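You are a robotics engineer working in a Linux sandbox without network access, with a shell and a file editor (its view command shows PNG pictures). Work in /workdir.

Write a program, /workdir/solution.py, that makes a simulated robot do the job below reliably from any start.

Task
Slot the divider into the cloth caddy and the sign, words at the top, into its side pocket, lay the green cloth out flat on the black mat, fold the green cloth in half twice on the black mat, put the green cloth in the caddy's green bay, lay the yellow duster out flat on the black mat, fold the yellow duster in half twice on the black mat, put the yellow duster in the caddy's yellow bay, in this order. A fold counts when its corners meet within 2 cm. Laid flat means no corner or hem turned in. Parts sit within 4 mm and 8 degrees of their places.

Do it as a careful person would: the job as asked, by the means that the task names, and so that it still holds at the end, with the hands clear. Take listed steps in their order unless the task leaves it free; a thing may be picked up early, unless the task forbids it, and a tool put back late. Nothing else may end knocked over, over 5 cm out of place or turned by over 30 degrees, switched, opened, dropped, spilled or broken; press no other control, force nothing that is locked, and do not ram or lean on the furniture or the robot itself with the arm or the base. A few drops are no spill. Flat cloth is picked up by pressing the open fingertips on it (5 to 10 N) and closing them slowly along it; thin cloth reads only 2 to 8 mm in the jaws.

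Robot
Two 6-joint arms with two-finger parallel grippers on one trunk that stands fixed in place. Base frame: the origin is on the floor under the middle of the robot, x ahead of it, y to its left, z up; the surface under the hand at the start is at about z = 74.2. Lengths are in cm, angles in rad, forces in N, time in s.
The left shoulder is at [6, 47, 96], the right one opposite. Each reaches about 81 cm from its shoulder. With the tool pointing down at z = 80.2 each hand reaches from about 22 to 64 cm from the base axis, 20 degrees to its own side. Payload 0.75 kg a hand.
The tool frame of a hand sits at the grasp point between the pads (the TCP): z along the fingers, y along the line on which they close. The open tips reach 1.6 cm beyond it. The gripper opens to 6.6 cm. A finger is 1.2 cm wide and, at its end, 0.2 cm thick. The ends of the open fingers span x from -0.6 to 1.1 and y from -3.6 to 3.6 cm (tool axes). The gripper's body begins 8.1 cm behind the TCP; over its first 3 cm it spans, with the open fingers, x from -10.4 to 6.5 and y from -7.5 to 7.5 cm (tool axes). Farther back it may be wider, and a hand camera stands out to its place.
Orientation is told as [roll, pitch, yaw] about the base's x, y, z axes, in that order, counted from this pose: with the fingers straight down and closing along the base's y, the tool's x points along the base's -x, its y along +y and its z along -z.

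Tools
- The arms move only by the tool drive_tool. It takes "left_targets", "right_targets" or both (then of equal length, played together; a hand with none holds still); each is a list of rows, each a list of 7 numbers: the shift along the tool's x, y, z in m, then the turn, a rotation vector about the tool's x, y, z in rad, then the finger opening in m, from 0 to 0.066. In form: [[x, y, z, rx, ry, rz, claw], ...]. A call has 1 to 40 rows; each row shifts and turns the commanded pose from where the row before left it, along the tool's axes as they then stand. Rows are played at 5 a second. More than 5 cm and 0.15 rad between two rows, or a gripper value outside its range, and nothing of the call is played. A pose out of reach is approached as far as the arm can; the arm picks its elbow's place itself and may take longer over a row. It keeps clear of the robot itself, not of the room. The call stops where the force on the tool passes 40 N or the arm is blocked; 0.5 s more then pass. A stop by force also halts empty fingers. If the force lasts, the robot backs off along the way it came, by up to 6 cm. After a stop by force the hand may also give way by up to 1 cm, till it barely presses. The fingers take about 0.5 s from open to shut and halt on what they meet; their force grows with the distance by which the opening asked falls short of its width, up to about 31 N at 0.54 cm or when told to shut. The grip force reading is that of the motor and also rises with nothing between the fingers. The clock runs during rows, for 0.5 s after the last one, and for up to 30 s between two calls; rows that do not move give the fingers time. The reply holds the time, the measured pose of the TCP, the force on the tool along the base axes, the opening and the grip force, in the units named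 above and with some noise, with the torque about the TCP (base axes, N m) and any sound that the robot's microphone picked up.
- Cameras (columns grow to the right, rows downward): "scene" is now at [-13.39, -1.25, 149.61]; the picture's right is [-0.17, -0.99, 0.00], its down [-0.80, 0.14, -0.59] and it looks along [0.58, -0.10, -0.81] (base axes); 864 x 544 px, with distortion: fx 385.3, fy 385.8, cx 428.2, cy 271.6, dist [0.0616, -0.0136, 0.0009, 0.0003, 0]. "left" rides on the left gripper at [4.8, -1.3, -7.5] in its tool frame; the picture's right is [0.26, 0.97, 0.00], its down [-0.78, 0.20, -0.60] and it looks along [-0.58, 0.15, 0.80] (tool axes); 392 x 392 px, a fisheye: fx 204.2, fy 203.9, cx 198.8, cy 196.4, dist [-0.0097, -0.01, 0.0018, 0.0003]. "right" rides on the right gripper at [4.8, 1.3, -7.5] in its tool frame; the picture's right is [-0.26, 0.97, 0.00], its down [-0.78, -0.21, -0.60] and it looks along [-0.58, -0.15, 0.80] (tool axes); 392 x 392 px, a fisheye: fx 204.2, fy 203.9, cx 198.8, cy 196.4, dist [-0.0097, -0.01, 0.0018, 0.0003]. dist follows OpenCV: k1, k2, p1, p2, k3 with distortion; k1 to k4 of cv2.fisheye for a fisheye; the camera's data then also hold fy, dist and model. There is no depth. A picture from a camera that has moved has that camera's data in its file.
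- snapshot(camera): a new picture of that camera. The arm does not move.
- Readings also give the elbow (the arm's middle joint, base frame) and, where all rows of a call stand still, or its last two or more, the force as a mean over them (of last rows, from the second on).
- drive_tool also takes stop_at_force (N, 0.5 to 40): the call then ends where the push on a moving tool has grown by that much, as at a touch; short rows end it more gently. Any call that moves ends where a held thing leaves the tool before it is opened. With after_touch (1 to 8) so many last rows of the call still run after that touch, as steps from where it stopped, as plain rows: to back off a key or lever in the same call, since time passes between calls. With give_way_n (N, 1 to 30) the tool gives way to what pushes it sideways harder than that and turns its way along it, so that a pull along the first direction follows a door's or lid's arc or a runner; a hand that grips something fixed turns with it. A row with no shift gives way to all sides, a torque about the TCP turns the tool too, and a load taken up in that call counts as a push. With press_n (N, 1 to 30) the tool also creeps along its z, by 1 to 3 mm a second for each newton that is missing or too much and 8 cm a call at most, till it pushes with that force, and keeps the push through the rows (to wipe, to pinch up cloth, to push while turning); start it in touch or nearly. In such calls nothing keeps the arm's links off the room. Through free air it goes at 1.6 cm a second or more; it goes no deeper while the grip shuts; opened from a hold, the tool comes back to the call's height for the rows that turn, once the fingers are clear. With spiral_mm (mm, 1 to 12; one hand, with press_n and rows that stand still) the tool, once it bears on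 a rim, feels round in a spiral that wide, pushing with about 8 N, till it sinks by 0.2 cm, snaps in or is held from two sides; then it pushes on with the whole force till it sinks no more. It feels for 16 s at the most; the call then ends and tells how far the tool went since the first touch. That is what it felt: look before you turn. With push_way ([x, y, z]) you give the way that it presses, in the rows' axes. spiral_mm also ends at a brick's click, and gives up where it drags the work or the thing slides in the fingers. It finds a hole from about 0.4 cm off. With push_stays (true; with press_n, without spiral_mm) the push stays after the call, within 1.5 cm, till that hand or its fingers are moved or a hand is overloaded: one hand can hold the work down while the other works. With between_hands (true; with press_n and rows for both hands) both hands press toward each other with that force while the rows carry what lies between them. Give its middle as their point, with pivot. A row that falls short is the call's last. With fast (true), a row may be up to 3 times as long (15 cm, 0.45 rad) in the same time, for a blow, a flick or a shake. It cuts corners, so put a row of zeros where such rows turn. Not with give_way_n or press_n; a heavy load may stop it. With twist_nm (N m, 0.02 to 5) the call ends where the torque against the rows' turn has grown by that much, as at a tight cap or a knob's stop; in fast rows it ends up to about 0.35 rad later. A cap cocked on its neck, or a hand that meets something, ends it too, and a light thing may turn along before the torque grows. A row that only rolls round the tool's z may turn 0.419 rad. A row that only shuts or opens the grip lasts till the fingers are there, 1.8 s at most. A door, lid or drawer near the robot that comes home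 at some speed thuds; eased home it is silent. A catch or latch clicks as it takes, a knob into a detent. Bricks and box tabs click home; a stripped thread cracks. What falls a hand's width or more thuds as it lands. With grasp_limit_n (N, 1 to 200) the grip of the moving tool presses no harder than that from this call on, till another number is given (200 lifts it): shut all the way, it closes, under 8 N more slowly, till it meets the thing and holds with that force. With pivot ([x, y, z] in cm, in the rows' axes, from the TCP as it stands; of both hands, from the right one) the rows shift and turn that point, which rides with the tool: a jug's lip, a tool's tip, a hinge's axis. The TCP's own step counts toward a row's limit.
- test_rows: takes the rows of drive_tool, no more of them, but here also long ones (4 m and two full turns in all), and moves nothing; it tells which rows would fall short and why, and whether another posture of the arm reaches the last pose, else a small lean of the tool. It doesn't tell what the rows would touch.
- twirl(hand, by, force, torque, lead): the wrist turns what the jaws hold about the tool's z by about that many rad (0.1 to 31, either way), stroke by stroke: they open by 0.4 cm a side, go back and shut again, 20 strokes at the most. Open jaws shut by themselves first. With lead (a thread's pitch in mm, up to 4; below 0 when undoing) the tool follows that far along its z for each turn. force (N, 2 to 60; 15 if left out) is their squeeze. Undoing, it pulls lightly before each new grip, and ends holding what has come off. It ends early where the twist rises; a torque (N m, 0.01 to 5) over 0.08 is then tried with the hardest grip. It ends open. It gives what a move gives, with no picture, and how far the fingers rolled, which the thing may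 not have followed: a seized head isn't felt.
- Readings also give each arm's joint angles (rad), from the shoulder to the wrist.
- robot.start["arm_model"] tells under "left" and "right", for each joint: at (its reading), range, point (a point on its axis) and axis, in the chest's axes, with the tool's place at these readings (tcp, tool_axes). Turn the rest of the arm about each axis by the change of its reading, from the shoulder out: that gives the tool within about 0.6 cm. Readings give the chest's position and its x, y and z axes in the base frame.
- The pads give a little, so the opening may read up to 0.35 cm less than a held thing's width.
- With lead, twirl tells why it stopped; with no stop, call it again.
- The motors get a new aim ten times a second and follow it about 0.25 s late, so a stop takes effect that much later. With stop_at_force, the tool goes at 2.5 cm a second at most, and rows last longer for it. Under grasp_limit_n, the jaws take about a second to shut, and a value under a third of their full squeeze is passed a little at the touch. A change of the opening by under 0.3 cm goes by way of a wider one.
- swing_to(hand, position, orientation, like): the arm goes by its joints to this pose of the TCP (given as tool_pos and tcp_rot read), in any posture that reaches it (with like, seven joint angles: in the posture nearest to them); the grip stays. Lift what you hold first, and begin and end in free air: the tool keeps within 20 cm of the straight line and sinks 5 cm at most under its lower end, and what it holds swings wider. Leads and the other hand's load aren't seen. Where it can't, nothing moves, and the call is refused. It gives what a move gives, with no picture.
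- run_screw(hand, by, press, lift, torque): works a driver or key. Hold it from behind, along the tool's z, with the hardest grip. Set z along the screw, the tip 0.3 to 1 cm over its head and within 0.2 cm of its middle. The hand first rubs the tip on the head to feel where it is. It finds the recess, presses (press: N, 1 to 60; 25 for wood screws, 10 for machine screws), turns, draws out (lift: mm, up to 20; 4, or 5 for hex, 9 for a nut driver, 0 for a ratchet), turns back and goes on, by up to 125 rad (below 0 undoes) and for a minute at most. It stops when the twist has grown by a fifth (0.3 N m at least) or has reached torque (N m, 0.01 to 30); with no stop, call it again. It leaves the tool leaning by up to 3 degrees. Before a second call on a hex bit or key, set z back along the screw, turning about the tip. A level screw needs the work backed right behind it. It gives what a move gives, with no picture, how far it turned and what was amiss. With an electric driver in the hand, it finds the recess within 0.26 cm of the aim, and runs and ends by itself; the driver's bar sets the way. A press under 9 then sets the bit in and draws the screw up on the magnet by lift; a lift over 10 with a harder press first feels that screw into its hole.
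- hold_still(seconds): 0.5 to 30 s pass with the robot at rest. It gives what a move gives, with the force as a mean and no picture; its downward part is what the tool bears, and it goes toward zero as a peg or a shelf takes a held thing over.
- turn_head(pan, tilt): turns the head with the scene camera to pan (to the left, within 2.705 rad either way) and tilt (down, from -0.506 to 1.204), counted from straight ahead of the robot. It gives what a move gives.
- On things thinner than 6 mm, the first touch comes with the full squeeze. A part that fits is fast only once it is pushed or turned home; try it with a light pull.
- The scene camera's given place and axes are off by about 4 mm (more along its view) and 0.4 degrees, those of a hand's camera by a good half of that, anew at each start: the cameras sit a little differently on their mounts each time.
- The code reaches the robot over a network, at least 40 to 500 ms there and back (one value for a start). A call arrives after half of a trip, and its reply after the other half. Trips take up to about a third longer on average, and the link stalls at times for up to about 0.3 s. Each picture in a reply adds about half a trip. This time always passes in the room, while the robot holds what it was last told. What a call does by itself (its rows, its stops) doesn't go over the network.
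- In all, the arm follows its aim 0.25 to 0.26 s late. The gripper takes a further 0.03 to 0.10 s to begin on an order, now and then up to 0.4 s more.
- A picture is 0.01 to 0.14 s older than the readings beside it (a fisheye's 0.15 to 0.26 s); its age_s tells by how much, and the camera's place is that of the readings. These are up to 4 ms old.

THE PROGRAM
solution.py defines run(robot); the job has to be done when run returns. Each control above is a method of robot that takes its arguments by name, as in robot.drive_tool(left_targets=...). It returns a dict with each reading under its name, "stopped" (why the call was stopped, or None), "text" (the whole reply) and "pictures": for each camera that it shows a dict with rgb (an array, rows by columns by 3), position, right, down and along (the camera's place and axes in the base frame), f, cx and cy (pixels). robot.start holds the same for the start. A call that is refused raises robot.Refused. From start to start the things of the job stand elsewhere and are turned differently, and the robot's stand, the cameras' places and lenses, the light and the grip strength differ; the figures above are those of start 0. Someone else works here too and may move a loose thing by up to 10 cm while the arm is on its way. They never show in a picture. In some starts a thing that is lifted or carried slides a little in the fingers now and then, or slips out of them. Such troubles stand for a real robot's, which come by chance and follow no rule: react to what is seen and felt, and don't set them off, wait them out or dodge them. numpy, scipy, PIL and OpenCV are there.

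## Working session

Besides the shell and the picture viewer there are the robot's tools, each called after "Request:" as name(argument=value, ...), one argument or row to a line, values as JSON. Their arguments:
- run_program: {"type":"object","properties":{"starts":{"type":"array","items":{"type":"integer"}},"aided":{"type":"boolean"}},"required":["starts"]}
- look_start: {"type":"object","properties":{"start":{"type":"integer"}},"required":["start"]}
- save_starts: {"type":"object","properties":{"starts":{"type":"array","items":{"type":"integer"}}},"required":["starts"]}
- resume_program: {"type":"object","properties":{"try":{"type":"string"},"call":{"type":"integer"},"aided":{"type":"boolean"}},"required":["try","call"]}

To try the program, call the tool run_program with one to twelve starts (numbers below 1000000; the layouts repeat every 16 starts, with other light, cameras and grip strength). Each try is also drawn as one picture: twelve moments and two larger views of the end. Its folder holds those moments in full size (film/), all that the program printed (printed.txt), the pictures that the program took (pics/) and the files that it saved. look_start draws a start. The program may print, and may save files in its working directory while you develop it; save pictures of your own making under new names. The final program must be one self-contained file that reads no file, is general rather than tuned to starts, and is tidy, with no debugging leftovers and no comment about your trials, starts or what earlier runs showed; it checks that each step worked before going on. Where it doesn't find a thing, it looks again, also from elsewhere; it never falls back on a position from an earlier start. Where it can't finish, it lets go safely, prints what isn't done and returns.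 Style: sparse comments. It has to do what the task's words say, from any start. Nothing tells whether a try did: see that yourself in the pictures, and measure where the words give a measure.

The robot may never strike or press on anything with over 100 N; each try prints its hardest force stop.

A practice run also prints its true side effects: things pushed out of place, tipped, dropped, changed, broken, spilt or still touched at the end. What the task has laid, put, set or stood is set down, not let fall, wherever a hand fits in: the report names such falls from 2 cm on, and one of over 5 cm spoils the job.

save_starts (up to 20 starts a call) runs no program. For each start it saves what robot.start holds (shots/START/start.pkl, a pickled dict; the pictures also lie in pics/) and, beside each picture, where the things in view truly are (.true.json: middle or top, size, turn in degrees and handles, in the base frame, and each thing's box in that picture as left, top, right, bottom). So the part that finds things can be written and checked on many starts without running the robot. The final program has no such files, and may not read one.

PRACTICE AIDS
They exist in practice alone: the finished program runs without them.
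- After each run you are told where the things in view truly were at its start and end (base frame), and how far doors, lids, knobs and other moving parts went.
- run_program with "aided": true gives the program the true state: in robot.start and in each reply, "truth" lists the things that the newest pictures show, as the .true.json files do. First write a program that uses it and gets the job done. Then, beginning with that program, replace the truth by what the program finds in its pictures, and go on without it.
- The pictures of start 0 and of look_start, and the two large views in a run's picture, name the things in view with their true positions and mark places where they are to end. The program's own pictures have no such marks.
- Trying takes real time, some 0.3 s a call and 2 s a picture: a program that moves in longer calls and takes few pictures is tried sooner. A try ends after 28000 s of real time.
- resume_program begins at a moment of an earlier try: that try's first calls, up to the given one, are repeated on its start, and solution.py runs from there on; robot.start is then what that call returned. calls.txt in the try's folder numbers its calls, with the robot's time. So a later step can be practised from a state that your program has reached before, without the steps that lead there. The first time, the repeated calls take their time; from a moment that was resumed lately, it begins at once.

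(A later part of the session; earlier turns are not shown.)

```bash
cd /workdir && python dev/x11.py 086,050 g | cut -c1-215; echo; python dev/x11.py 086,088 y | cut -c1-215; for d in runs/086_start*; do grep -hE '^M [gy] (f2h|stow)' $d/log.txt | cut -c3-110 | sed "s/^/${d: -2} /"; done
```

```text
86 185 | tou a 0.5  0.2 r 0.1 -0.3 | nip a 0.5  0.3 r-0.1 -0.7 | lif a 1.2  0.8 r-1.3 -1.7 | han a 1.2  1.3 r-1.2 -2.2 | lai a 1.6  1.2 r-1.4 -1.8 | f2 a 1.8  1.2 r-1.4 -1.6 [1.02, 1.03] [0.73, 0.81]
86 318 | tou a 0.5  0.2 r-0.1 -0.1 | nip a 0.5  0.4 r-0.2 -0.3 | lif a 0.9  1.2 r-1.2 -1.5 | han a 1.1  1.9 r-1.1 -1.8 | lai a 1.9  1.9 r-1.5 -1.3 | f2 a 1.9  1.8 r-1.6 -1.3 [0.8, 1.07] [0.6, 0.93]
86 467 | tou a 0.3  0.4 r-0.0 -0.0 | nip a 0.7  0.4 r-0.7 -0.6 | lif a 1.1  0.7 r-1.9 -2.1 | han a 1.1  0.8 r-1.9 -2.3 | lai a 1.5  0.6 r-2.1 -1.8 | f2 a 1.6  0.7 r-2.0 -1.6 [1.38, 0.89] [0.75, 0.77]
88 195 | tou a 0.5 -0.1 r-0.3 -0.0 | nip a 0.6  0.6 r-0.4 -0.8 | lif a 1.1  0.5 r-2.1 -1.9 | han a 1.3  0.9 r-2.0 -2.2 | lai a 2.2  1.2 r-2.2 -1.6 | f2 a 2.1  1.1 r-2.2 -1.5 [0.55, 0.84] [0.49, 0.73]
88 336 | tou a 0.3  0.2 r-0.0 -0.2 | nip a 0.3  0.3 r-0.0 -0.5 | lif a 0.8  0.7 r-0.9 -1.9 | han a 0.9  1.1 r-1.1 -2.5 | lai a 1.2  1.3 r-1.3 -1.6 | f2 a 1.1  1.3 r-1.4 -1.5 [0.78, 0.88] [0.65, 0.78]
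88 579 | tou a 0.5  0.3 r 0.2 -0.2 | nip a 0.3  0.5 r-0.1 -0.6 | lif a 0.6  1.1 r-0.7 -1.8 | han a 0.7  1.3 r-0.7 -2.2 | lai a 0.9  1.4 r-0.9 -1.3 | f2 a 0.9  1.3 r-0.9 -1.3 [0.76, 0.91] [0.57, 0.8]
90 533 | tou a 0.9  0.5 r-0.7 -0.8 | nip a 0.8  0.3 r-0.7 -0.8 | lif a 0.5  1.2 r-0.3 -2.1 | han a 0.4  1.4 r-0.4 -2.6 | lai a-0.0  0.8 r 0.2 -1.8 | f2 a 0.0  0.9 r 0.3 -1.6 [0.84, 1.2] [0.75, 0.84]
94 186 | tou a-0.0  0.2 r-0.2  0.2 | nip a 0.1  0.4 r-0.5 -0.1 | lif a 1.1  1.2 r-2.2 -1.2 | han a 1.4  2.0 r-2.4 -1.8 | lai a 1.6  2.4 r-2.5 -1.3 | f2 a 1.4  2.2 r-2.5 -1.5 [0.73, 1.0] [0.63, 0.96]
94 340 | tou a 0.3 -0.7 r-0.4  0.2 | nip a 0.5 -0.1 r-0.7 -0.2 | lif a 0.8  0.8 r-1.6 -1.7 | han a 1.2  1.0 r-1.9 -1.8 | lai a 1.3  1.7 r-1.9 -1.5 | f2 a 1.3  1.7 r-1.9 -1.5 [0.32, 0.89] [0.29, 0.81]
94 479 | tou a 1.0  0.5 r-1.0  0.4 | nip a 0.8  0.7 r-0.8  0.2 | lif a 1.3  0.8 r-2.1 -0.4 | han a 1.3  1.9 r-1.9 -1.2 | lai a 1.5  2.0 r-2.3 -0.6 | f2 a 1.6  2.0 r-2.1 -0.6 [0.81, 1.27] [0.68, 0.89]
96 166 | tou a 0.3  0.4 r-0.3  0.1 | nip a 0.3  0.4 r-0.4 -0.3 | lif a 0.7  1.4 r-1.8 -1.3 | han a 1.3  2.0 r-1.8 -1.7 | lai a 0.9  2.0 r-2.2 -1.4 | f2 a 1.0  2.0 r-2.1 -1.2 [0.75, 0.85] [0.48, 0.71]
96 320 | tou a 0.4 -2.5 r-1.4  1.2 | nip a 0.3 -2.5 r-1.1  1.4 | lif a 0.8 -1.4 r-2.5  0.2 | han a 0.8 -1.6 r-2.1  0.0 | lai a 1.2 -1.7 r-2.6  0.7 | f2 a 1.3 -1.5 r-2.7  0.3 [0.65, 0.95] [0.61, 0.78]
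96 474 | tou a-0.1  0.3 r-0.2 -0.2 | nip a-0.1  0.7 r-0.2 -0.8 | lif a 0.4  0.8 r-0.9 -1.1 | han a 0.3  1.2 r-0.5 -1.1 | lai a 0.6  1.4 r-0.9 -0.9 | f2 a 0.7  1.5 r-0.9 -1.1 [0.85, 0.85] [0.68, 0.78]

87 179 | tou a 0.4 -0.7 r-0.3 -0.3 | nip a 0.4 -0.4 r-0.2 -0.6 | lif a 0.2 -0.2 r 0.5 -1.1 | han a 0.2 -0.2 r 0.6 -1.0 | lai a-0.3 -0.0 r 0.5 -0.8 | f2 a-0.3 -0.2 r 0.5 -0.7 [0.94, 0.73] [0.59, 0.38]
87 338 | tou a-0.1 -1.2 r-0.4  1.6 | nip a 0.0 -1.5 r-0.8  1.5 | lif a 1.0 -1.5 r-0.8  1.6 | han a 1.5 -1.4 r-1.1  1.3 | lai a 1.5 -0.9 r-1.0  1.0 | f2 a 1.5 -1.0 r-1.0  1.2 [0.53, 0.32] [0.45, 0.28]
89 179 | tou a-0.1 -1.1 r-0.3 -0.4 | nip a-0.1 -1.4 r-0.3 -0.2 | lif a-0.1 -1.1 r-0.3 -0.9 | han a 0.1 -1.0 r-0.3 -1.0 | lai a 0.4 -1.0 r-1.0 -0.7 | f2 a 0.4 -0.8 r-0.9 -0.7 [0.34, 0.33] [0.34, 0.31]
89 386 | tou a-0.1 -0.1 r-0.8  0.5 | nip a-0.1  0.0 r-0.8  0.3 | lif a 0.5  1.1 r-1.8  0.1 | han a 0.4  0.8 r-1.8 -0.1 | lai a 0.3  0.2 r-2.3  0.1 | f2 a 0.5  0.1 r-2.3  0.1 [0.68, 0.83] [0.45, 0.45]
89 603 | tou a 1.0  2.9 r-0.2  0.4 | nip a 1.1  3.7 r-0.2 -0.5 | lif a 3.5  5.1 r-3.7 -0.9 | han a 3.4  5.4 r-3.4 -1.4 | lai a 4.9  5.8 r-3.2 -1.1 | f2 a 4.9  5.9 r-3.2 -1.0 [0.35, 0.97] [0.13, 0.34]
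91 173 | tou a-0.1  2.9 r 0.8 -0.8 | nip a-0.1  3.5 r 0.9 -2.0 | lif a 0.0  4.3 r-0.1 -2.1 | han a-0.1  4.6 r-0.1 -2.0 | lai a-0.0  5.3 r 0.0 -1.9 | f2 a 0.0  5.0 r 0.0 -1.8 [0.78, 0.46] [0.42, 0.36]
91 295 | tou a-0.9 -2.5 r-0.3  0.9 | nip a-0.8 -3.1 r-0.4  2.6 | lif a 0.0 -1.7 r-0.9  2.0 | han a 0.3 -2.5 r-0.9  2.5 | lai a 0.1 -4.2 r-0.2  2.6 | f2 a 0.2 -4.0 r-0.2  2.4 [0.34, 0.38] [0.25, 0.36]
91 551 | tou a 0.3  0.9 r-1.3 -1.0 | nip a-0.1  0.9 r-1.3 -0.9 | lif a 0.2  0.5 r-1.5 -0.3 | han a-0.2  0.4 r-1.8 -0.1 | lai a 0.1  0.2 r-2.1 -0.3 | f2 a 0.2  0.3 r-2.1 -0.4 [0.32, 0.87] [0.29, 0.78]
97 191 | tou a-0.1 -0.5 r 0.1 -0.9 | nip a 0.1 -0.3 r-0.2 -1.2 | lif a 0.5  0.1 r-0.6 -2.2 | han a 0.9  0.4 r-0.5 -2.2 | lai a 0.4  0.4 r-0.7 -1.6 | f2 a 0.4  0.4 r-0.8 -1.5 [0.71, 0.31] [0.37, 0.28]
97 380 | tou a-0.3 -0.7 r 0.4 -1.4 | nip a 0.0 -0.7 r-0.1 -1.6 | lif a-0.0  0.4 r-0.1 -2.6 | han a-0.3  0.6 r-0.2 -2.8 | lai a 0.5  0.3 r-0.2 -2.3 | f2 a 0.3  0.4 r-0.3 -2.3 [0.31, 0.9] [0.31, 0.31]
97 535 | tou a-0.1  0.2 r-0.0  0.4 | nip a-0.1 -0.0 r-0.1  0.1 | lif a 0.3 -0.8 r-0.5 -0.4 | han a-0.1 -0.8 r-0.4 -0.4 | lai a-0.0 -0.8 r-0.6  0.1 | f2 a 0.1 -0.6 r-0.5  0.1 [0.31, 0.43] [0.22, 0.37]
99 481 | tou a-0.0 -0.0 r 1.0 -1.0 | nip a 0.2 -0.1 r 0.7 -1.2 | lif a 0.3  0.3 r 0.4 -2.4 | han a 0.4  0.2 r 0.4 -2.5 | lai a 0.4 -0.1 r 0.1 -1.7 | f2 a 0.3  0.1 r 0.2 -1.8 [0.7, 0.94] [0.38, 0.77]
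01 471 | tou a 0.0  2.4 r-0.7 -0.3 | nip a 0.0  2.9 r-0.9 -0.1 | lif a 0.9  3.4 r-1.9  0.8 | han a 1.0  3.4 r-1.9  0.9 | lai a 1.0  3.1 r-2.3  0.1 | f2 a 1.2  3.0 r-2.3  0.2 [0.36, 0.31] [0.34, 0.31]
03 235 | tou a 0.1 -2.3 r-0.8  1.3 | nip a-0.3 -2.6 r-0.7  2.0 | lif a-0.0 -1.4 r-1.3  1.8 | han a-0.1 -2.0 r-1.2  1.7 | lai a-0.0 -1.9 r-1.9  2.0 | f2 a 0.0 -1.9 r-1.9  1.9 [0.41, 0.43] [0.38, 0.34]
03 425 | tou a-1.9  0.2 r 1.7 -2.0 | nip a-2.5 -0.1 r 2.3 -1.8 | lif a-0.3 -0.9 r 1.6 -1.7 | han a-0.1  0.2 r 1.8 -2.3 | lai a-0.9 -0.1 r 1.4 -2.2 | f2 a-1.0  0.0 r 1.2 -1.9 [0.41, 0.29] [0.41, 0.29]
05 458 | tou a-0.5  0.3 r 1.0 -1.2 | nip a-0.4  0.5 r 0.6 -1.6 | lif a 0.7  0.9 r 0.3 -2.4 | han a 0.7  0.8 r 0.3 -2.4 | lai a 0.2  0.8 r 0.1 -2.3 | f2 a 0.3  0.8 r-0.1 -1.7 [0.41, 0.41] [0.38, 0.36]
07 356 | tou a-1.6  1.7 r 0.7  0.6 | nip a-1.7  2.1 r 1.1  0.1 | lif a-1.7  1.5 r 0.9  1.9 | han a-2.0  1.3 r 1.0  1.5 | lai a-0.2  1.9 r 0.7  1.1 | f2 a-0.2  1.6 r 0.4  1.2 [0.3, 0.33] [0.27, 0.3]
07 543 | tou a-2.0 -0.1 r 0.7 -1.3 | nip a-1.6 -0.1 r 0.4 -1.4 | lif a-1.6  0.8 r 0.5 -1.9 | han a-2.0  1.0 r 0.6 -1.9 | lai a-0.9  0.4 r 0.1 -1.9 | f2 a-0.9  0.7 r 0.0 -1.7 [0.39, 0.3] [0.39, 0.3]
86 g f2h 201 t398 XY 2.4 3d 3.0 [-1.4 -1.8  0.3] [-1.5 -1.1  1.1] [0.1 0.1 2.1] box [14.9 15.5] at [-16.9   7.2
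86 g stow 219 t430 XY 3.1 3d 3.2 [2.1 2.3 0. ] [-0.3  0.5  0.7] [1.7 1.8 2. ] box [15.  15.5] at [-7.4  5.6]
86 g f2h 334 t682 XY 3.8 3d 4.0 [-1.6 -1.9  0.5] [-1.8 -3.4  1.1] [-0.5 -1.6  1.9] box [15.4 15.8] at [-16.7   
86 g stow 352 t713 XY 5.4 3d 5.4 [2.  3.3 0.4] [-0.1 -1.7  0.8] [1.6 0.  1.7] box [15.4 17.9] at [-7.2  5.8]
86 g f2h 483 t1013 XY 3.0 3d 3.1 [-2.  -1.6  0.4] [-2.2 -2.   0.9] [-0.6 -1.3  1.2] box [15.  15.6] at [-16.8  
86 g stow 501 t1044 XY 4.2 3d 4.3 [-2.4 -3.1  0.2] [-2.6 -3.3  0.7] [-1.  -2.9  1.2] box [15.2 17.3] at [-6.1  
87 y f2h 195 t352 XY 0.7 3d 1.2 [0.5 0.3 0.1] [-0.1  0.1  0.2] [ 0.6 -0.1  1. ] box [13.9 14.4] at [-16.1   7.4
87 y f2h 213 t377 XY 0.7 3d 1.2 [0.4 0.4 0.1] [-0.1  0.1  0.2] [ 0.6 -0.1  1. ] box [13.9 14.3] at [-16.3   8.2
87 y stow 231 t404 XY 1.1 3d 1.2 [-0.3  0.   0.2] [0.6 0.7 0.3] [0.6 0.2 1. ] box [14.3 14.5] at [-6.7  5.8]
87 y f2h 353 t673 XY 5.2 3d 5.2 [1.  1.5 0. ] [1.3 5.  0. ] [0.1 4.  0.6] box [14.2 16.7] at [-16.4   3.5]
87 y f2h 372 t698 XY 5.4 3d 5.4 [0.9 2.  0. ] [0.9 5.3 0. ] [-0.2  4.2  0.7] box [14.2 16.6] at [-16.7   3.8]
88 g f2h 211 t378 XY 4.0 3d 4.0 [2.2 2.1 0.5] [-0.5 -0.8  0.6] [1.  0.3 1.2] box [15.4 15.9] at [-16.4   2.1]
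88 g stow 229 t405 XY 4.8 3d 5.4 [-0.3 -3.2  1.8] [-0.8 -3.9  1.9] [-0.8 -4.7  2.6] box [15.5 17.1] at [-8.3  4
88 g f2h 352 t687 XY 2.3 3d 2.7 [-1.4 -1.1  0.8] [-0.2 -0.2  1.4] [-1.7 -1.5  1.5] box [14.7 15.5] at [-16.9   
88 g stow 370 t714 XY 2.9 3d 3.3 [-1.8 -1.4  0.6] [-2.4 -1.7  1.4] [-0.3 -0.7  1.5] box [15.3 15.7] at [-7.  6.
88 g f2h 599 t1172 XY 2.2 3d 2.6 [-0.9 -0.9  0.1] [ 0.1 -0.5  1.1] [-1.2 -1.8  1.5] box [14.7 15.5] at [-17.1  
88 g stow 617 t1199 XY 3.6 3d 3.9 [-1.8 -1.6  0. ] [-0.5 -1.6  1.1] [-2.5 -2.6  1.5] box [15.3 15.7] at [-6.4  
89 y f2h 195 t330 XY 1.5 3d 2.0 [0.9 0.4 0. ] [-0.3 -0.2  0.6] [ 0.4 -1.   1.4] box [14.1 14.6] at [-15.7   6.7
89 y f2h 213 t355 XY 2.0 3d 2.4 [1.  0.2 0. ] [-0.2 -0.3  0.7] [ 0.5 -1.7  1.4] box [14.  14.7] at [-13.4   7.6
89 y stow 230 t382 XY 3.5 3d 3.8 [1.  1.5 0. ] [-0.4 -0.5  0.8] [ 0.4 -1.9  1.7] box [14.4 15.5] at [-5.5  6.2]
89 y f2h 402 t739 XY 3.1 3d 3.2 [0.3 1.2 0.5] [2.6 1.7 0.5] [-0.1  0.1  0.8] box [14.6 15. ] at [-15.2   9.6]
89 y f2h 421 t765 XY 3.2 3d 3.3 [2.7 1.7 0.5] [0.5 1.3 0.6] [ 0.  -0.1  0.9] box [14.5 15.2] at [-14.1  10.2]
89 y stow 438 t792 XY 15.4 3d 15.4 [-2.   0.9  0.2] [-9.8 -6.   0.2] [-13.1  -8.1   0.7] box [18.4 19.7] at [-0
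89 y f2h 621 t1176 XY 7.4 3d 7.4 [2.8 6.8 0.2] [-0.4  1.9  0.4] [1.  5.9 0.5] box [15.  16.5] at [-17.5   2.4]
89 y stow 639 t1203 XY 6.1 3d 6.3 [0.1 2.2 0.4] [1.8 3.9 0.9] [3.4 5.1 1.5] box [15.9 16. ] at [-5.7  6. ]
90 g f2h 551 t1024 XY 1.8 3d 2.1 [-0.3  0.   0.5] [-0.5 -0.4  1.5] [1.1 0.5 1.7] box [15.  15.1] at [-16.4   7.
90 g stow 569 t1049 XY 2.1 3d 2.3 [0.6 0.6 0. ] [-0.6 -1.1  1. ] [ 1.3 -0.1  1.3] box [15.  15.5] at [-7.7  6.5
91 y f2h 189 t326 XY 7.3 3d 7.3 [3.9 6.2 0. ] [3.9 6.2 0.2] [1.8 5.  0.4] box [16.3 16.3] at [-15.9   6.8]
91 y f2h 311 t541 XY 4.8 3d 4.9 [2.4 4.  0.5] [3.2 3.6 0.8] [3.  3.4 0.9] box [14.2 16.6] at [-16.4   5.6]
91 y stow 329 t567 XY 7.2 3d 7.2 [3.1 3.7 0.1] [3.3 6.4 0.3] [4.3 5.6 0.8] box [15.9 16.8] at [-6.4  4.7]
91 y f2h 567 t1026 XY 2.3 3d 2.3 [-2.1 -0.2  0.2] [-1.7 -1.6  0.2] [-1.3 -1.3  0.3] box [14.9 14.9] at [-15.2  
91 y f2h 585 t1049 XY 2.6 3d 2.6 [-2.  -0.2  0.2] [-1.5 -2.1  0.2] [-1.1 -1.3  0.6] box [14.8 14.9] at [-15.2  
91 y stow 602 t1075 XY 5.2 3d 5.2 [-2.8 -4.4  0. ] [-2.  -2.9  0.5] [-2.4 -0.6  0.5] box [14.6 16.2] at [-6.4  
94 g f2h 209 t393 XY 3.9 3d 3.9 [2.5 1.4 0.5] [-0.6 -0.9  0.6] [0.9 1.3 2. ] box [15.3 16.1] at [-16.6   6. ]
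94 g stow 226 t422 XY 4.5 3d 4.5 [-0.6 -0.6  0.6] [2.6 2.6 0.7] [0.8 1.3 2. ] box [15.5 15.7] at [-6.6  6.1]
94 g f2h 358 t705 XY 3.4 3d 3.4 [1.9 1.3 0.1] [-0.8 -0.7  0.6] [0.7 1.  1.7] box [14.7 15.8] at [-16.4   7.6]
94 g stow 376 t736 XY 4.5 3d 5.1 [2.6 2.9 0.1] [-0.3 -0.5  2.5] [0.2 0.  2.8] box [15.7 16.7] at [-7.7  5.2]
94 g f2h 495 t999 XY 2.9 3d 3.0 [2.1 1.6 0.6] [-0.1 -0.3  1.3] [0.5 1.7 1.6] box [15.  15.2] at [-16.3   5.8]
94 g stow 513 t1029 XY 4.0 3d 4.0 [2.6 2.3 0.8] [-0.4 -0.4  1.1] [0.2 1.1 2. ] box [15.4 16. ] at [-7.2  6.4]
96 g f2h 182 t302 XY 4.3 3d 4.3 [1.1 1.8 0. ] [3.2 2.8 0.3] [1.2 2.  1.3] box [15.3 16. ] at [-15.8   6.8]
96 g stow 199 t325 XY 5.7 3d 5.7 [1.3 2.  0.2] [3.7 4.3 0.4] [1.1 1.8 1.4] box [15.3 17. ] at [-5.1  6.4]
96 g f2h 338 t587 XY 3.0 3d 3.2 [-2.7 -1.3  0.6] [-0.5 -0.9  1.1] [-0.8 -2.4  2. ] box [15.1 16.1] at [-15.7   
96 g stow 355 t610 XY 4.3 3d 4.7 [-3.5 -1.8  0.1] [-1.5 -1.9  0.9] [-2.3 -3.6  1.9] box [15.5 16.3] at [-4.8  6
96 g f2h 490 t857 XY 2.8 3d 2.9 [-0.9 -0.7  0.6] [-2.1 -1.9  0.7] [-1.  -0.4  1.4] box [14.8 15.5] at [-15.7   
96 g stow 508 t881 XY 3.8 3d 3.8 [-2.1 -1.2  0.5] [-3.1 -2.2  0.6] [-1.7 -1.4  1.6] box [15.4 16. ] at [-5.6  7
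97 y f2h 207 t359 XY 1.9 3d 1.9 [1.7 0.9 0.1] [0.9 0.5 0.6] [1.5 0.4 0.7] box [14. 15.] at [-15.4   7.6]
97 y stow 225 t385 XY 9.9 3d 10.1 [-0.6  1.1  0.8] [7.1 6.9 1. ] [6.  7.5 3. ] box [18.5 19.3] at [-1.6 10. ]
97 y f2h 400 t748 XY 2.6 3d 2.7 [2.3 0.4 0.4] [1.6 2.  0.9] [1.3 1.7 1.1] box [15. 15.] at [-15.6   7.9]
97 y stow 418 t774 XY 12.0 3d 12.5 [ 1.6 -1.2  0.2] [9.3 7.6 3.6] [8.8 7.3 3.9] box [16.3 22.6] at [-1.1  9.2]
97 y f2h 551 t1030 XY 1.1 3d 1.4 [-0.1 -0.5  0.2] [-0.5 -0.1  0.2] [-0.2 -1.1  0.8] box [13.8 14.5] at [-16.1  
97 y stow 569 t1057 XY 5.9 3d 6.0 [-1.   0.4  0. ] [-5.5 -2.1  0.1] [-5.5 -1.9  1.3] box [14.2 15.7] at [-3.9  
99 y f2h 497 t1063 XY 3.4 3d 3.4 [ 0.2 -0.3  0.2] [-2.2 -2.6  0.5] [-0.4 -2.5  0.6] box [15.3 15.5] at [-15.3  
99 y f2h 515 t1090 XY 3.3 3d 3.3 [ 0.2 -0.3  0.2] [-2.1 -2.5  0.5] [-0.3 -2.4  0.6] box [15.2 15.3] at [-15.4  
99 y f2h 533 t1117 XY 3.4 3d 3.4 [ 0.1 -0.3  0.2] [-2.1 -2.7  0.3] [-0.3 -2.5  0.5] box [15.2 15.5] at [-15.3  
```

```bash
cd /workdir; ls; wc -l src/*.py; cat src/g_hands.py
```

```text
__pycache__
b.sh
dev
pics
runs
shots
solution.py
src
start0
v
   106 src/a_geom.py
   130 src/b_edges.py
   316 src/c_arm.py
   248 src/d_world.py
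   417 src/e_plates.py
    93 src/f_outline.py
   323 src/g_hands.py
   228 src/h_spread.py
   233 src/i_fold.py
  2094 total


BITE = 2.7
PINCH_OPENING = 4.5
HOVER = 5.0
LEANS = (0.1, 0.0, 0.2, -0.1, 0.3, -0.2, 0.4, -0.3, 0.5, -0.4, 0.6, -0.5)
DECK, DECK_SIZE = Pose([0, 0, 60]), (31, 80, 62)
HAND_BLOCKS = (((0, 0, -0.7), (2.4, 8, 4.6)), ((0, 0, -5.5), (4, 12.9, 5.2)), ((0, 0, -9.8), (7, 15, 3.4)),
               ((-6.8, 0, -11), (7.6, 6, 5.9)), ((5, 0, -7.7), (3, 5.4, 2.6)), ((0, 0, -17), (6, 7, 12)))


class Mishap(Exception):
    """The cloth slipped, or was not where it had been seen."""


class Pinch:
    """A place for the open fingertips; the hand's picture is checked within radius of point."""

    def __init__(self, arm, pose, point, radius, along=None, cost=0.0):
        self.arm, self.pose, self.point, self.radius, self.along, self.cost = arm, pose, point, radius, along, cost
        self.outer, self.offset, self.bite = 0.0, 0.0, BITE


def gap(*hands):
    """Clearance between two hands, each given as its arm and pose."""
    return min(box_distance(pose @ arm.body(pose.grip), other @ Pose(centre), size)
               for (arm, pose), (_, other) in (hands, hands[::-1]) for centre, size in HAND_BLOCKS)


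def cant_towards(direction, facing, cant):
    return cant * np.sign(direction @ left_of(heading(facing)))


class Hands:
    """Seeing, pinching, carrying and letting go of cloth."""

    def __init__(self, world):
        self.world, self.rig = world, world.rig
        self.held, self.missed = {}, []

    def seen(self, view, colour, plan, z):
        return sample(cloth_share(view, colour), view.project(at(plan.xy, z)), np.nan)

    def outline(self, colour, height=0.15):
        """The cloth as the head sees it, or None."""
        world, plan = self.world, self.world.plan
        view = world.overview()
        world.track_caddy(view)
        label = plan.fill(rectangle(world.bay(colour), LABEL_SIZE, 0.8))
        mask = (self.seen(view, colour, plan, SURFACE + height) > 0.45) & ~label
        for blob in blobs(morph(mask, cv2.MORPH_CLOSE, 1), 700):
            if world.table[blob].mean() > 0.4:
                return Outline(plan, ndi.binary_fill_holes(blob), SURFACE + height)
        return None

    def look(self, colour, height=0.15):
        self.stand_by()
        outline = self.outline(colour, height)
        if outline is None and not self.held:
            self.rig.park()
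            for pan, tilt in ((0.0, 0.0), (0.45, 0.0), (-0.45, 0.0), (0.0, 0.25)):
                self.world.glance(pan, tilt)
                outline = outline or self.outline(colour, height)
            self.world.glance(0.0, 0.0)
        DBG_look(self, colour, outline)
        if outline is None:
            raise Mishap("the cloth is not in sight")
        return outline

    def room(self, arm, pose):
        """Clearance of a hand from the caddy, what stands in it, the wall and the robot."""
        world, points = self.world, pose @ arm.body(pose.grip)
        plates = [plate.distance(points, world.caddy @ plate.seat) for plate in world.fitted]
        return min(plates + [world.caddy_gap(points), world.mat.pos[0] + 30 - points[:, 0].max(), box_distance(points, DECK, DECK_SIZE)])

    def fitting(self, arm, tip, yaw, opening, cant=0.0, leans=LEANS):
        """Poses with the open fingertips at tip that the arm reaches and has room for."""
        other, fingers = self.rig.other(arm), tip + np.outer(np.linspace(-0.5, 0.5, 7) * opening, at(left_of(heading(yaw)), 0.0))
        if self.world.caddy_gap(fingers) < 0.8:
            return
        for lean in leans:
            pose = tips_at(tip, hand_axes(yaw, lean, cant), opening)
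            if arm.reaches(pose.raised(-0.7), pose, slack=X.slack) and arm.reaches(pose.raised(HOVER + 1), slack=X.slack - 0.4) and self.room(arm, pose) > 0.8:
                if other not in self.held or gap((arm, pose), (other, other.goal.opened(0.0))) > 3.0:
                    yield abs(lean - 0.05) + 0.1 * abs(arm.roll(pose)), pose

    def edge_pinches(self, arm, outline, corner, ahead, offsets=(1.5, 2.2, 3.0, 4.0, 5.0)):
        """Ways of pinching an edge beside a corner with one fingertip on the cloth, the best first."""
        along = corner.ahead if ahead else corner.behind
        found = []
        for skew in (0, 0.2, -0.2, 0.4, -0.4):
            across = heading(angle_of(along) + skew + (np.pi / 2 if ahead else -np.pi / 2))
            for offset in offsets:
                rim = outline.rim(corner.xy + offset * along, across)
                if rim is not None and outline.inside(rim + BITE * across) > 1.0:
                    break
            else:
                continue
            tip = at(rim + (BITE - PINCH_OPENING / 2) * across, SURFACE)
            if box_distance(tip[None], self.world.caddy, TRAY_SIZE) < 0 or tip[0] < self.world.edge + 2:
                continue
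            extra = 2 * abs(skew) + 0.3 * abs(offset - offsets[0]) + sum(norm(rim - spot) < 3 for spot in self.missed)
            for flip in (0, np.pi):
                for cost, pose in islice(self.fitting(arm, tip, angle_of(along) + skew + flip, PINCH_OPENING), 4):
                    pinch = Pinch(arm, pose, rim, 5.5, heading(angle_of(along) + skew), cost + extra + 0.1 * flip)
                    pinch.outer, pinch.offset = -np.sign(across @ pose.axes[:2, 1]), offset
                    found.append(pinch)
        return sorted(found, key=lambda p: p.cost)

    def ridge_pinches(self, arm, tip, along, radius, opening=4.0, leans=LEANS, flips=(0, np.pi), cant=0.0):
        """Ways of raising a ridge that runs through tip, with both fingertips on the cloth, the best first."""
        found = [Pinch(arm, pose, tip[:2], radius, along, cost + 0.1 * flip) for flip in flips
                 for cost, pose in islice(self.fitting(arm, tip, angle_of(along) + flip, opening, cant * np.cos(flip), leans), 5)]
        return sorted(found, key=lambda p: p.cost)

    @staticmethod
    def together(first, second, least=3.5):
        pairs = sorted(product(first[:12], second[:12]), key=lambda p: p[0].cost + p[1].cost)
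        return next((list(pair) for pair in pairs if gap(*((p.arm, p.pose) for p in pair)) > least), None)

    def hover(self, poses, height=SURFACE + 12):
        """Brings hands to poses by a way above the things on the table."""
        paths = {}
        for arm, pose in poses.items():
            here = arm.goal
            far = norm((here.pos - pose.pos)[:2]) > 3 or abs(wrap(here.facing - pose.facing)) > 0.5
            away = here.raised(far * max(height - here.tip[2], 0), arm.aim.grip)
            above = (pose.raised(far * max(z - pose.tip[2], 0)) for z in height - np.arange(8))
            paths[arm] = [away if arm.reaches(away) else arm.reaching(away.tip, away.facing, grip=away.grip),
                          next(filter(arm.reaches, above), pose), pose]
        self.carry(paths, 24, rest=1)

    def locate(self, pinch, outline, colour, follow):
        """How far the hand is to move by its own picture; unless it is to follow the cloth, that is only checked."""
        arm, point = pinch.arm, pinch.point
        view = self.world.close_up(arm, learn=False)
        own = view.tool.twist_to(arm.pose) * [1, 1, 0, 0, 0, 1]
        if not pinch.radius:
            return own
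        other = self.rig.other(arm)
        body = other.pose @ other.body(other.width)
        body = body[(body - view.pos) @ view.axes[:, 2] > 1]
        if len(body) > 2:
            cv2.fillConvexPoly(view.classes, cv2.convexHull(view.project(body).astype(np.int32)), 0)
        patch = Plan(point - pinch.radius, point + pinch.radius, 0.2 + pinch.radius / 100)
        share = self.seen(view, colour, patch, outline.z)
        known = np.isfinite(share) & (np.linalg.norm(patch.xy - point, axis=-1) < pinch.radius)
        known &= np.abs(outline.inside(patch.xy)) < (5.5 if pinch.radius < 6 else 2.0)
        if known.sum() < 200:
            return own
        shift = np.zeros(2)
        for step, count in ((0.3, 8), (0.06, 4)):
            shifts = shift + step * np.array(list(product(range(-count, count + 1), repeat=2)))
            expected = np.clip(0.5 + 3 * outline.inside(patch.xy[known] - shifts[:, None]), 0, 1)
            misfit = np.abs(expected - share[known]).mean(1) + 0.008 * (shifts ** 2).sum(1)
            shift = shifts[misfit.argmin()]
        P('   locate', arm.name, shift, own[:2], view.fitted, round(misfit.min(), 3), known.sum()); DBG_aim(view, point, outline, shift)
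        if misfit.min() > 0.25 - 0.05 * follow or norm(shift) > (2.6 if follow and misfit.min() < 0.12 else 1.8):
            self.missed.append(point)
            raise Mishap("the cloth is not where it was seen")
        return own + np.r_[shift, 0, 0, 0, 0] * follow

    def reach_for(self, pinches, outline, colour, exact):
        """Brings the open fingertips onto the cloth."""
        self.hover({p.arm: p.pose.raised(HOVER) for p in pinches})
        for p in pinches:
            p.pose = p.pose.twisted(self.locate(p, outline, colour, not exact))
        self.carry({p.arm: p.pose.raised(1.5) for p in pinches}, 10, rest=1)
        self.rig.settle(*(p.arm for p in pinches), within=0.2, angle=0.012 if exact else 0.025, rounds=2 + exact, weights=(1, 1, 0.4))
        self.carry({p.arm: p.pose.raised(-0.3) for p in pinches}, 4)
        for _ in range(3 * exact):
            misses = {p: at(p.pose.tip - p.arm.pose.tip, 0.0) for p in pinches}
            P('   touch', [np.r_[miss @ p.pose.axes[:, 1], norm(miss)] for p, miss in misses.items()])
            off = [p for p, miss in misses.items() if abs(miss @ p.pose.axes[:, 1]) > 0.08 or norm(miss) > 0.5]
            if not off:
                break
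            self.carry({p.arm: p.pose.raised(1.5) for p in off}, 8)
            for p in off:
                p.arm.trim[:3] += 0.8 * misses[p]
            self.carry({p.arm: [p.pose.raised(1.5), p.pose.raised(-0.3)] for p in off}, 4)

    def rub(self, arms, openings, force, shifts=None):
        """Presses the fingertips down while they open or close."""
        forces = dict(zip(arms, np.broadcast_to(force, len(arms))))
        touch = {arm: arm.aim.raised(arm.read.pos[2] - arm.aim.pos[2]) for arm in arms}
        stopped = self.rig.play({arm: [Pose(p.pos, p.axes, p.grip, (forces[arm] + 2) * k) for k in (0.4, 0.7, 1, 1)] for arm, p in touch.items()},
                                grasp_limit_n=200)
        rows = {}
        for arm, p in touch.items():
            push, way = forces[arm] + 2 + np.clip(forces[arm] - arm.force[2], -5, 5), np.zeros(3) if shifts is None else shifts[arm]
            # the slight sway keeps the rows at their pace
            rows[arm] = [Pose(p.pos + p.axes[:, 0] * 0.012 * (k % 2) + way * (grip - openings[0]), p.axes, grip, push) for k, grip in enumerate(openings)]
        return stopped or self.rig.play(rows)

    def nip(self, pinches, force, shifts=None):
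        """Closes the fingertips along the cloth, going on if it springs free on the way."""
        arms, opening = [p.arm for p in pinches], pinches[0].pose.grip
        for _ in range(6):
            stopped = self.rub(arms, np.r_[np.linspace(opening, 0, int(2 * opening) + 2), 0, 0], force, shifts)
            opening = min(arm.width for arm in arms)
            if "left the tool" not in (stopped or "") or opening < 0.1:
                break
        return stopped

    def take(self, pinches, outline, colour, force=11.0, exact=False):
        self.reach_for(pinches, outline, colour, exact)
        self.grasped(pinches, self.nip(pinches, force))

    def grasped(self, pinches, stopped):
        for p in pinches:
            P('   pinched', p.arm.name, p.arm.width, 'at', p.point, p.arm.pose.tip - p.pose.tip, p.arm.force, ROBOT[0].time)
            self.held[p.arm] = p
        self.missed += [p.point for p in pinches]
        self.check(stopped)
        self.carry({p.arm: p.arm.pose.raised(2.5, 0.0) for p in pinches}, 8)
        self.missed = []

    def check(self, stopped):
        lost = [arm for arm in self.held if arm.width < 0.05 or "left the tool" in (stopped or "") and f"({arm.name} hand)" in stopped]
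        for arm in lost:
            del self.held[arm]
        if lost or stopped:
            raise Mishap("the cloth slipped" if lost else stopped)

    def carry(self, paths, speed, **options):
        self.check(self.rig.move(paths, speed, **options))

    def insist(self, paths, speed, **options):
        """A motion that is taken up again after a stop."""
        for _ in range(3):
            if not self.rig.move(paths, speed, **options):
                break

    def let_go(self, *arms):
        """Sets pinched edges down: the inner fingertip stays while the outer one strokes the hem out."""
        if not arms:
            return
        self.rig.move({arm: arm.goal.raised(SURFACE + 0.1 + 0.3 * arm.width - arm.goal.tip[2]) for arm in arms}, 8, stop_at_force=18)
        paths = {}
        for arm in arms:
            here, pinch = arm.goal, self.held.pop(arm)
            opening = pinch.bite + 0.8
            opened = here.shifted((unit(at(here.axes[:, 1], 0.0)) * pinch.outer + UP * abs(here.axes[2, 1])) * opening / 2, opening)
            paths[arm] = [opened, opened.raised(2.5), opened.raised(5.0, 6.0)]
        self.insist(paths, 10, grip_speed=4.5)

    def stroke(self, pinches, outline, colour):
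        """Smooths corners: the inner fingertip holds the cloth while the outer one slides out over the corner."""
        arms = [p.arm for p in pinches]
        self.reach_for(pinches, outline, colour, False)
        self.rub(arms, np.r_[0.6, 0.6, np.linspace(0.6, 6.2, 9), 6.2], X.iron, {p.arm: p.pose.axes[:, 1] * np.sign(p.pose.axes[:2, 1] @ p.along) / 2 for p in pinches})
        self.insist({arm: arm.goal.raised(4.0) for arm in arms}, 10)

    def lift_free(self):
        paths = {arm: [arm.goal.raised(0.5, max(arm.aim.grip, 3.0)), arm.goal.raised(max(SURFACE + 8 - arm.goal.tip[2], 0.5), PINCH_OPENING)]
                 for arm in self.rig.arms if arm not in self.held}
        if paths:
            self.insist(paths, 10)

    def recover(self):
        """Sets down on the mat whatever is still held."""
        mat = self.world.mat.pos
        self.lift_free()
        for attempt in range(2):
            try:
                self.stand_by()
                paths = {}
                for arm in self.held:
                    here, end = arm.goal, mat[:2] + (4, arm.side * (12 if len(self.held) > 1 else 3))
                    if here.tip[2] > SURFACE + 3.5 or box_distance(here.tip[None], self.world.mat, (*MAT_SIZE, 9)) > 0:
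                        paths[arm] = [arm.reaching(at(xy, z), here.facing, 0.1, grip=0.0) for xy, z in
                                      ((here.tip, max(here.tip[2], SURFACE + 18)), (end - (12, 0), SURFACE + 22), (end, SURFACE + 2))]
                if paths:
                    self.carry(paths, 15)
                break
            except Mishap:
                continue
        self.let_go(*self.held)

    def stand_by(self):
        """Takes the free hands out of the head's view of the mat."""
        poses = {}
        for arm in self.rig.arms:
            pose = tips_at(np.array([self.world.mat.pos[0] - 11, arm.side * 36, SURFACE + 19]), hand_axes(-arm.side * 1.0), PINCH_OPENING)
            if arm not in self.held and norm(arm.goal.pos - pose.pos) > 3:
                poses[arm] = pose
        if poses:
            self.hover(poses)

    def pair(self, middle, span, facings, angle=np.pi / 2, cant=0.0):
        """Poses of both hands holding a line; cant turns the fingers towards the robot."""
        reach, poses = at(heading(angle), 0.0) * span / 2, []
        for arm, facing in zip(self.rig.arms, facings):
            lean = (0.15 + max(24 - span, 0) * 0.045) * np.cos(facing - angle - (arm.side + 1) * np.pi / 2)
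            poses.append(arm.reaching(middle + arm.side * reach, facing, lean, cant_towards(-heading(0.0), facing, cant), 0.0, 1.3))
        return poses

    def both(self, pairs, speed, **options):
        self.carry(dict(zip(self.rig.arms, zip(*pairs))), speed, **options)

    def span(self):
        return norm(self.rig.left.pose.tip - self.rig.right.pose.tip)

    def hang(self, middle, span):
        """Lifts what both hands hold and brings it across in front of the robot; gives the hands' headings."""
        arms = self.rig.arms
        a, b = (arm.goal.tip for arm in arms)
        start, angle = (a + b) / 2, angle_of(a - b)
        facings, turns = np.array([arm.goal.facing for arm in arms]), np.zeros(2)
        for k, arm in enumerate(arms):
            # each hand turns its part of the cloth towards the other hand, the way that its last joint allows
            end = wrap(facings[k] - arm.side * np.pi / 2 - angle_of(self.held[arm].along) - arm.bearing(middle))
            turns[k] = end - wrap(facings[k] - arm.bearing(arm.goal.pos)) + arm.bearing(middle) - arm.bearing(arm.goal.pos)
        self.both([self.pair(at(start + (middle - start) * share, start[2] + (middle[2] - start[2]) * rise), span,
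                             facings + turns * share, angle + wrap(np.pi / 2 - angle) * share)
                   for share, rise in ((0.05, 0.3), (0.2, 0.6), (0.5, 0.85), (0.8, 0.97), (1, 1))], 18, rest=1)
        return facings + turns

    def over_edge(self, length, end, height):
        """Way (x, z, share of the cant) that draws a hanging cloth over the table's edge, which combs it straight."""
        edge, low = self.world.edge, max(0.45 * length, 6.5)
        return [(x, SURFACE + z, cant) for x, z, cant in (
            (edge - 3.5, length + 3, 0.5), (edge - 3.5, low, 1), (edge + 4, 0.6 * low, 1), (end - 4, height + 1, 1), (end, height, 1))]
```

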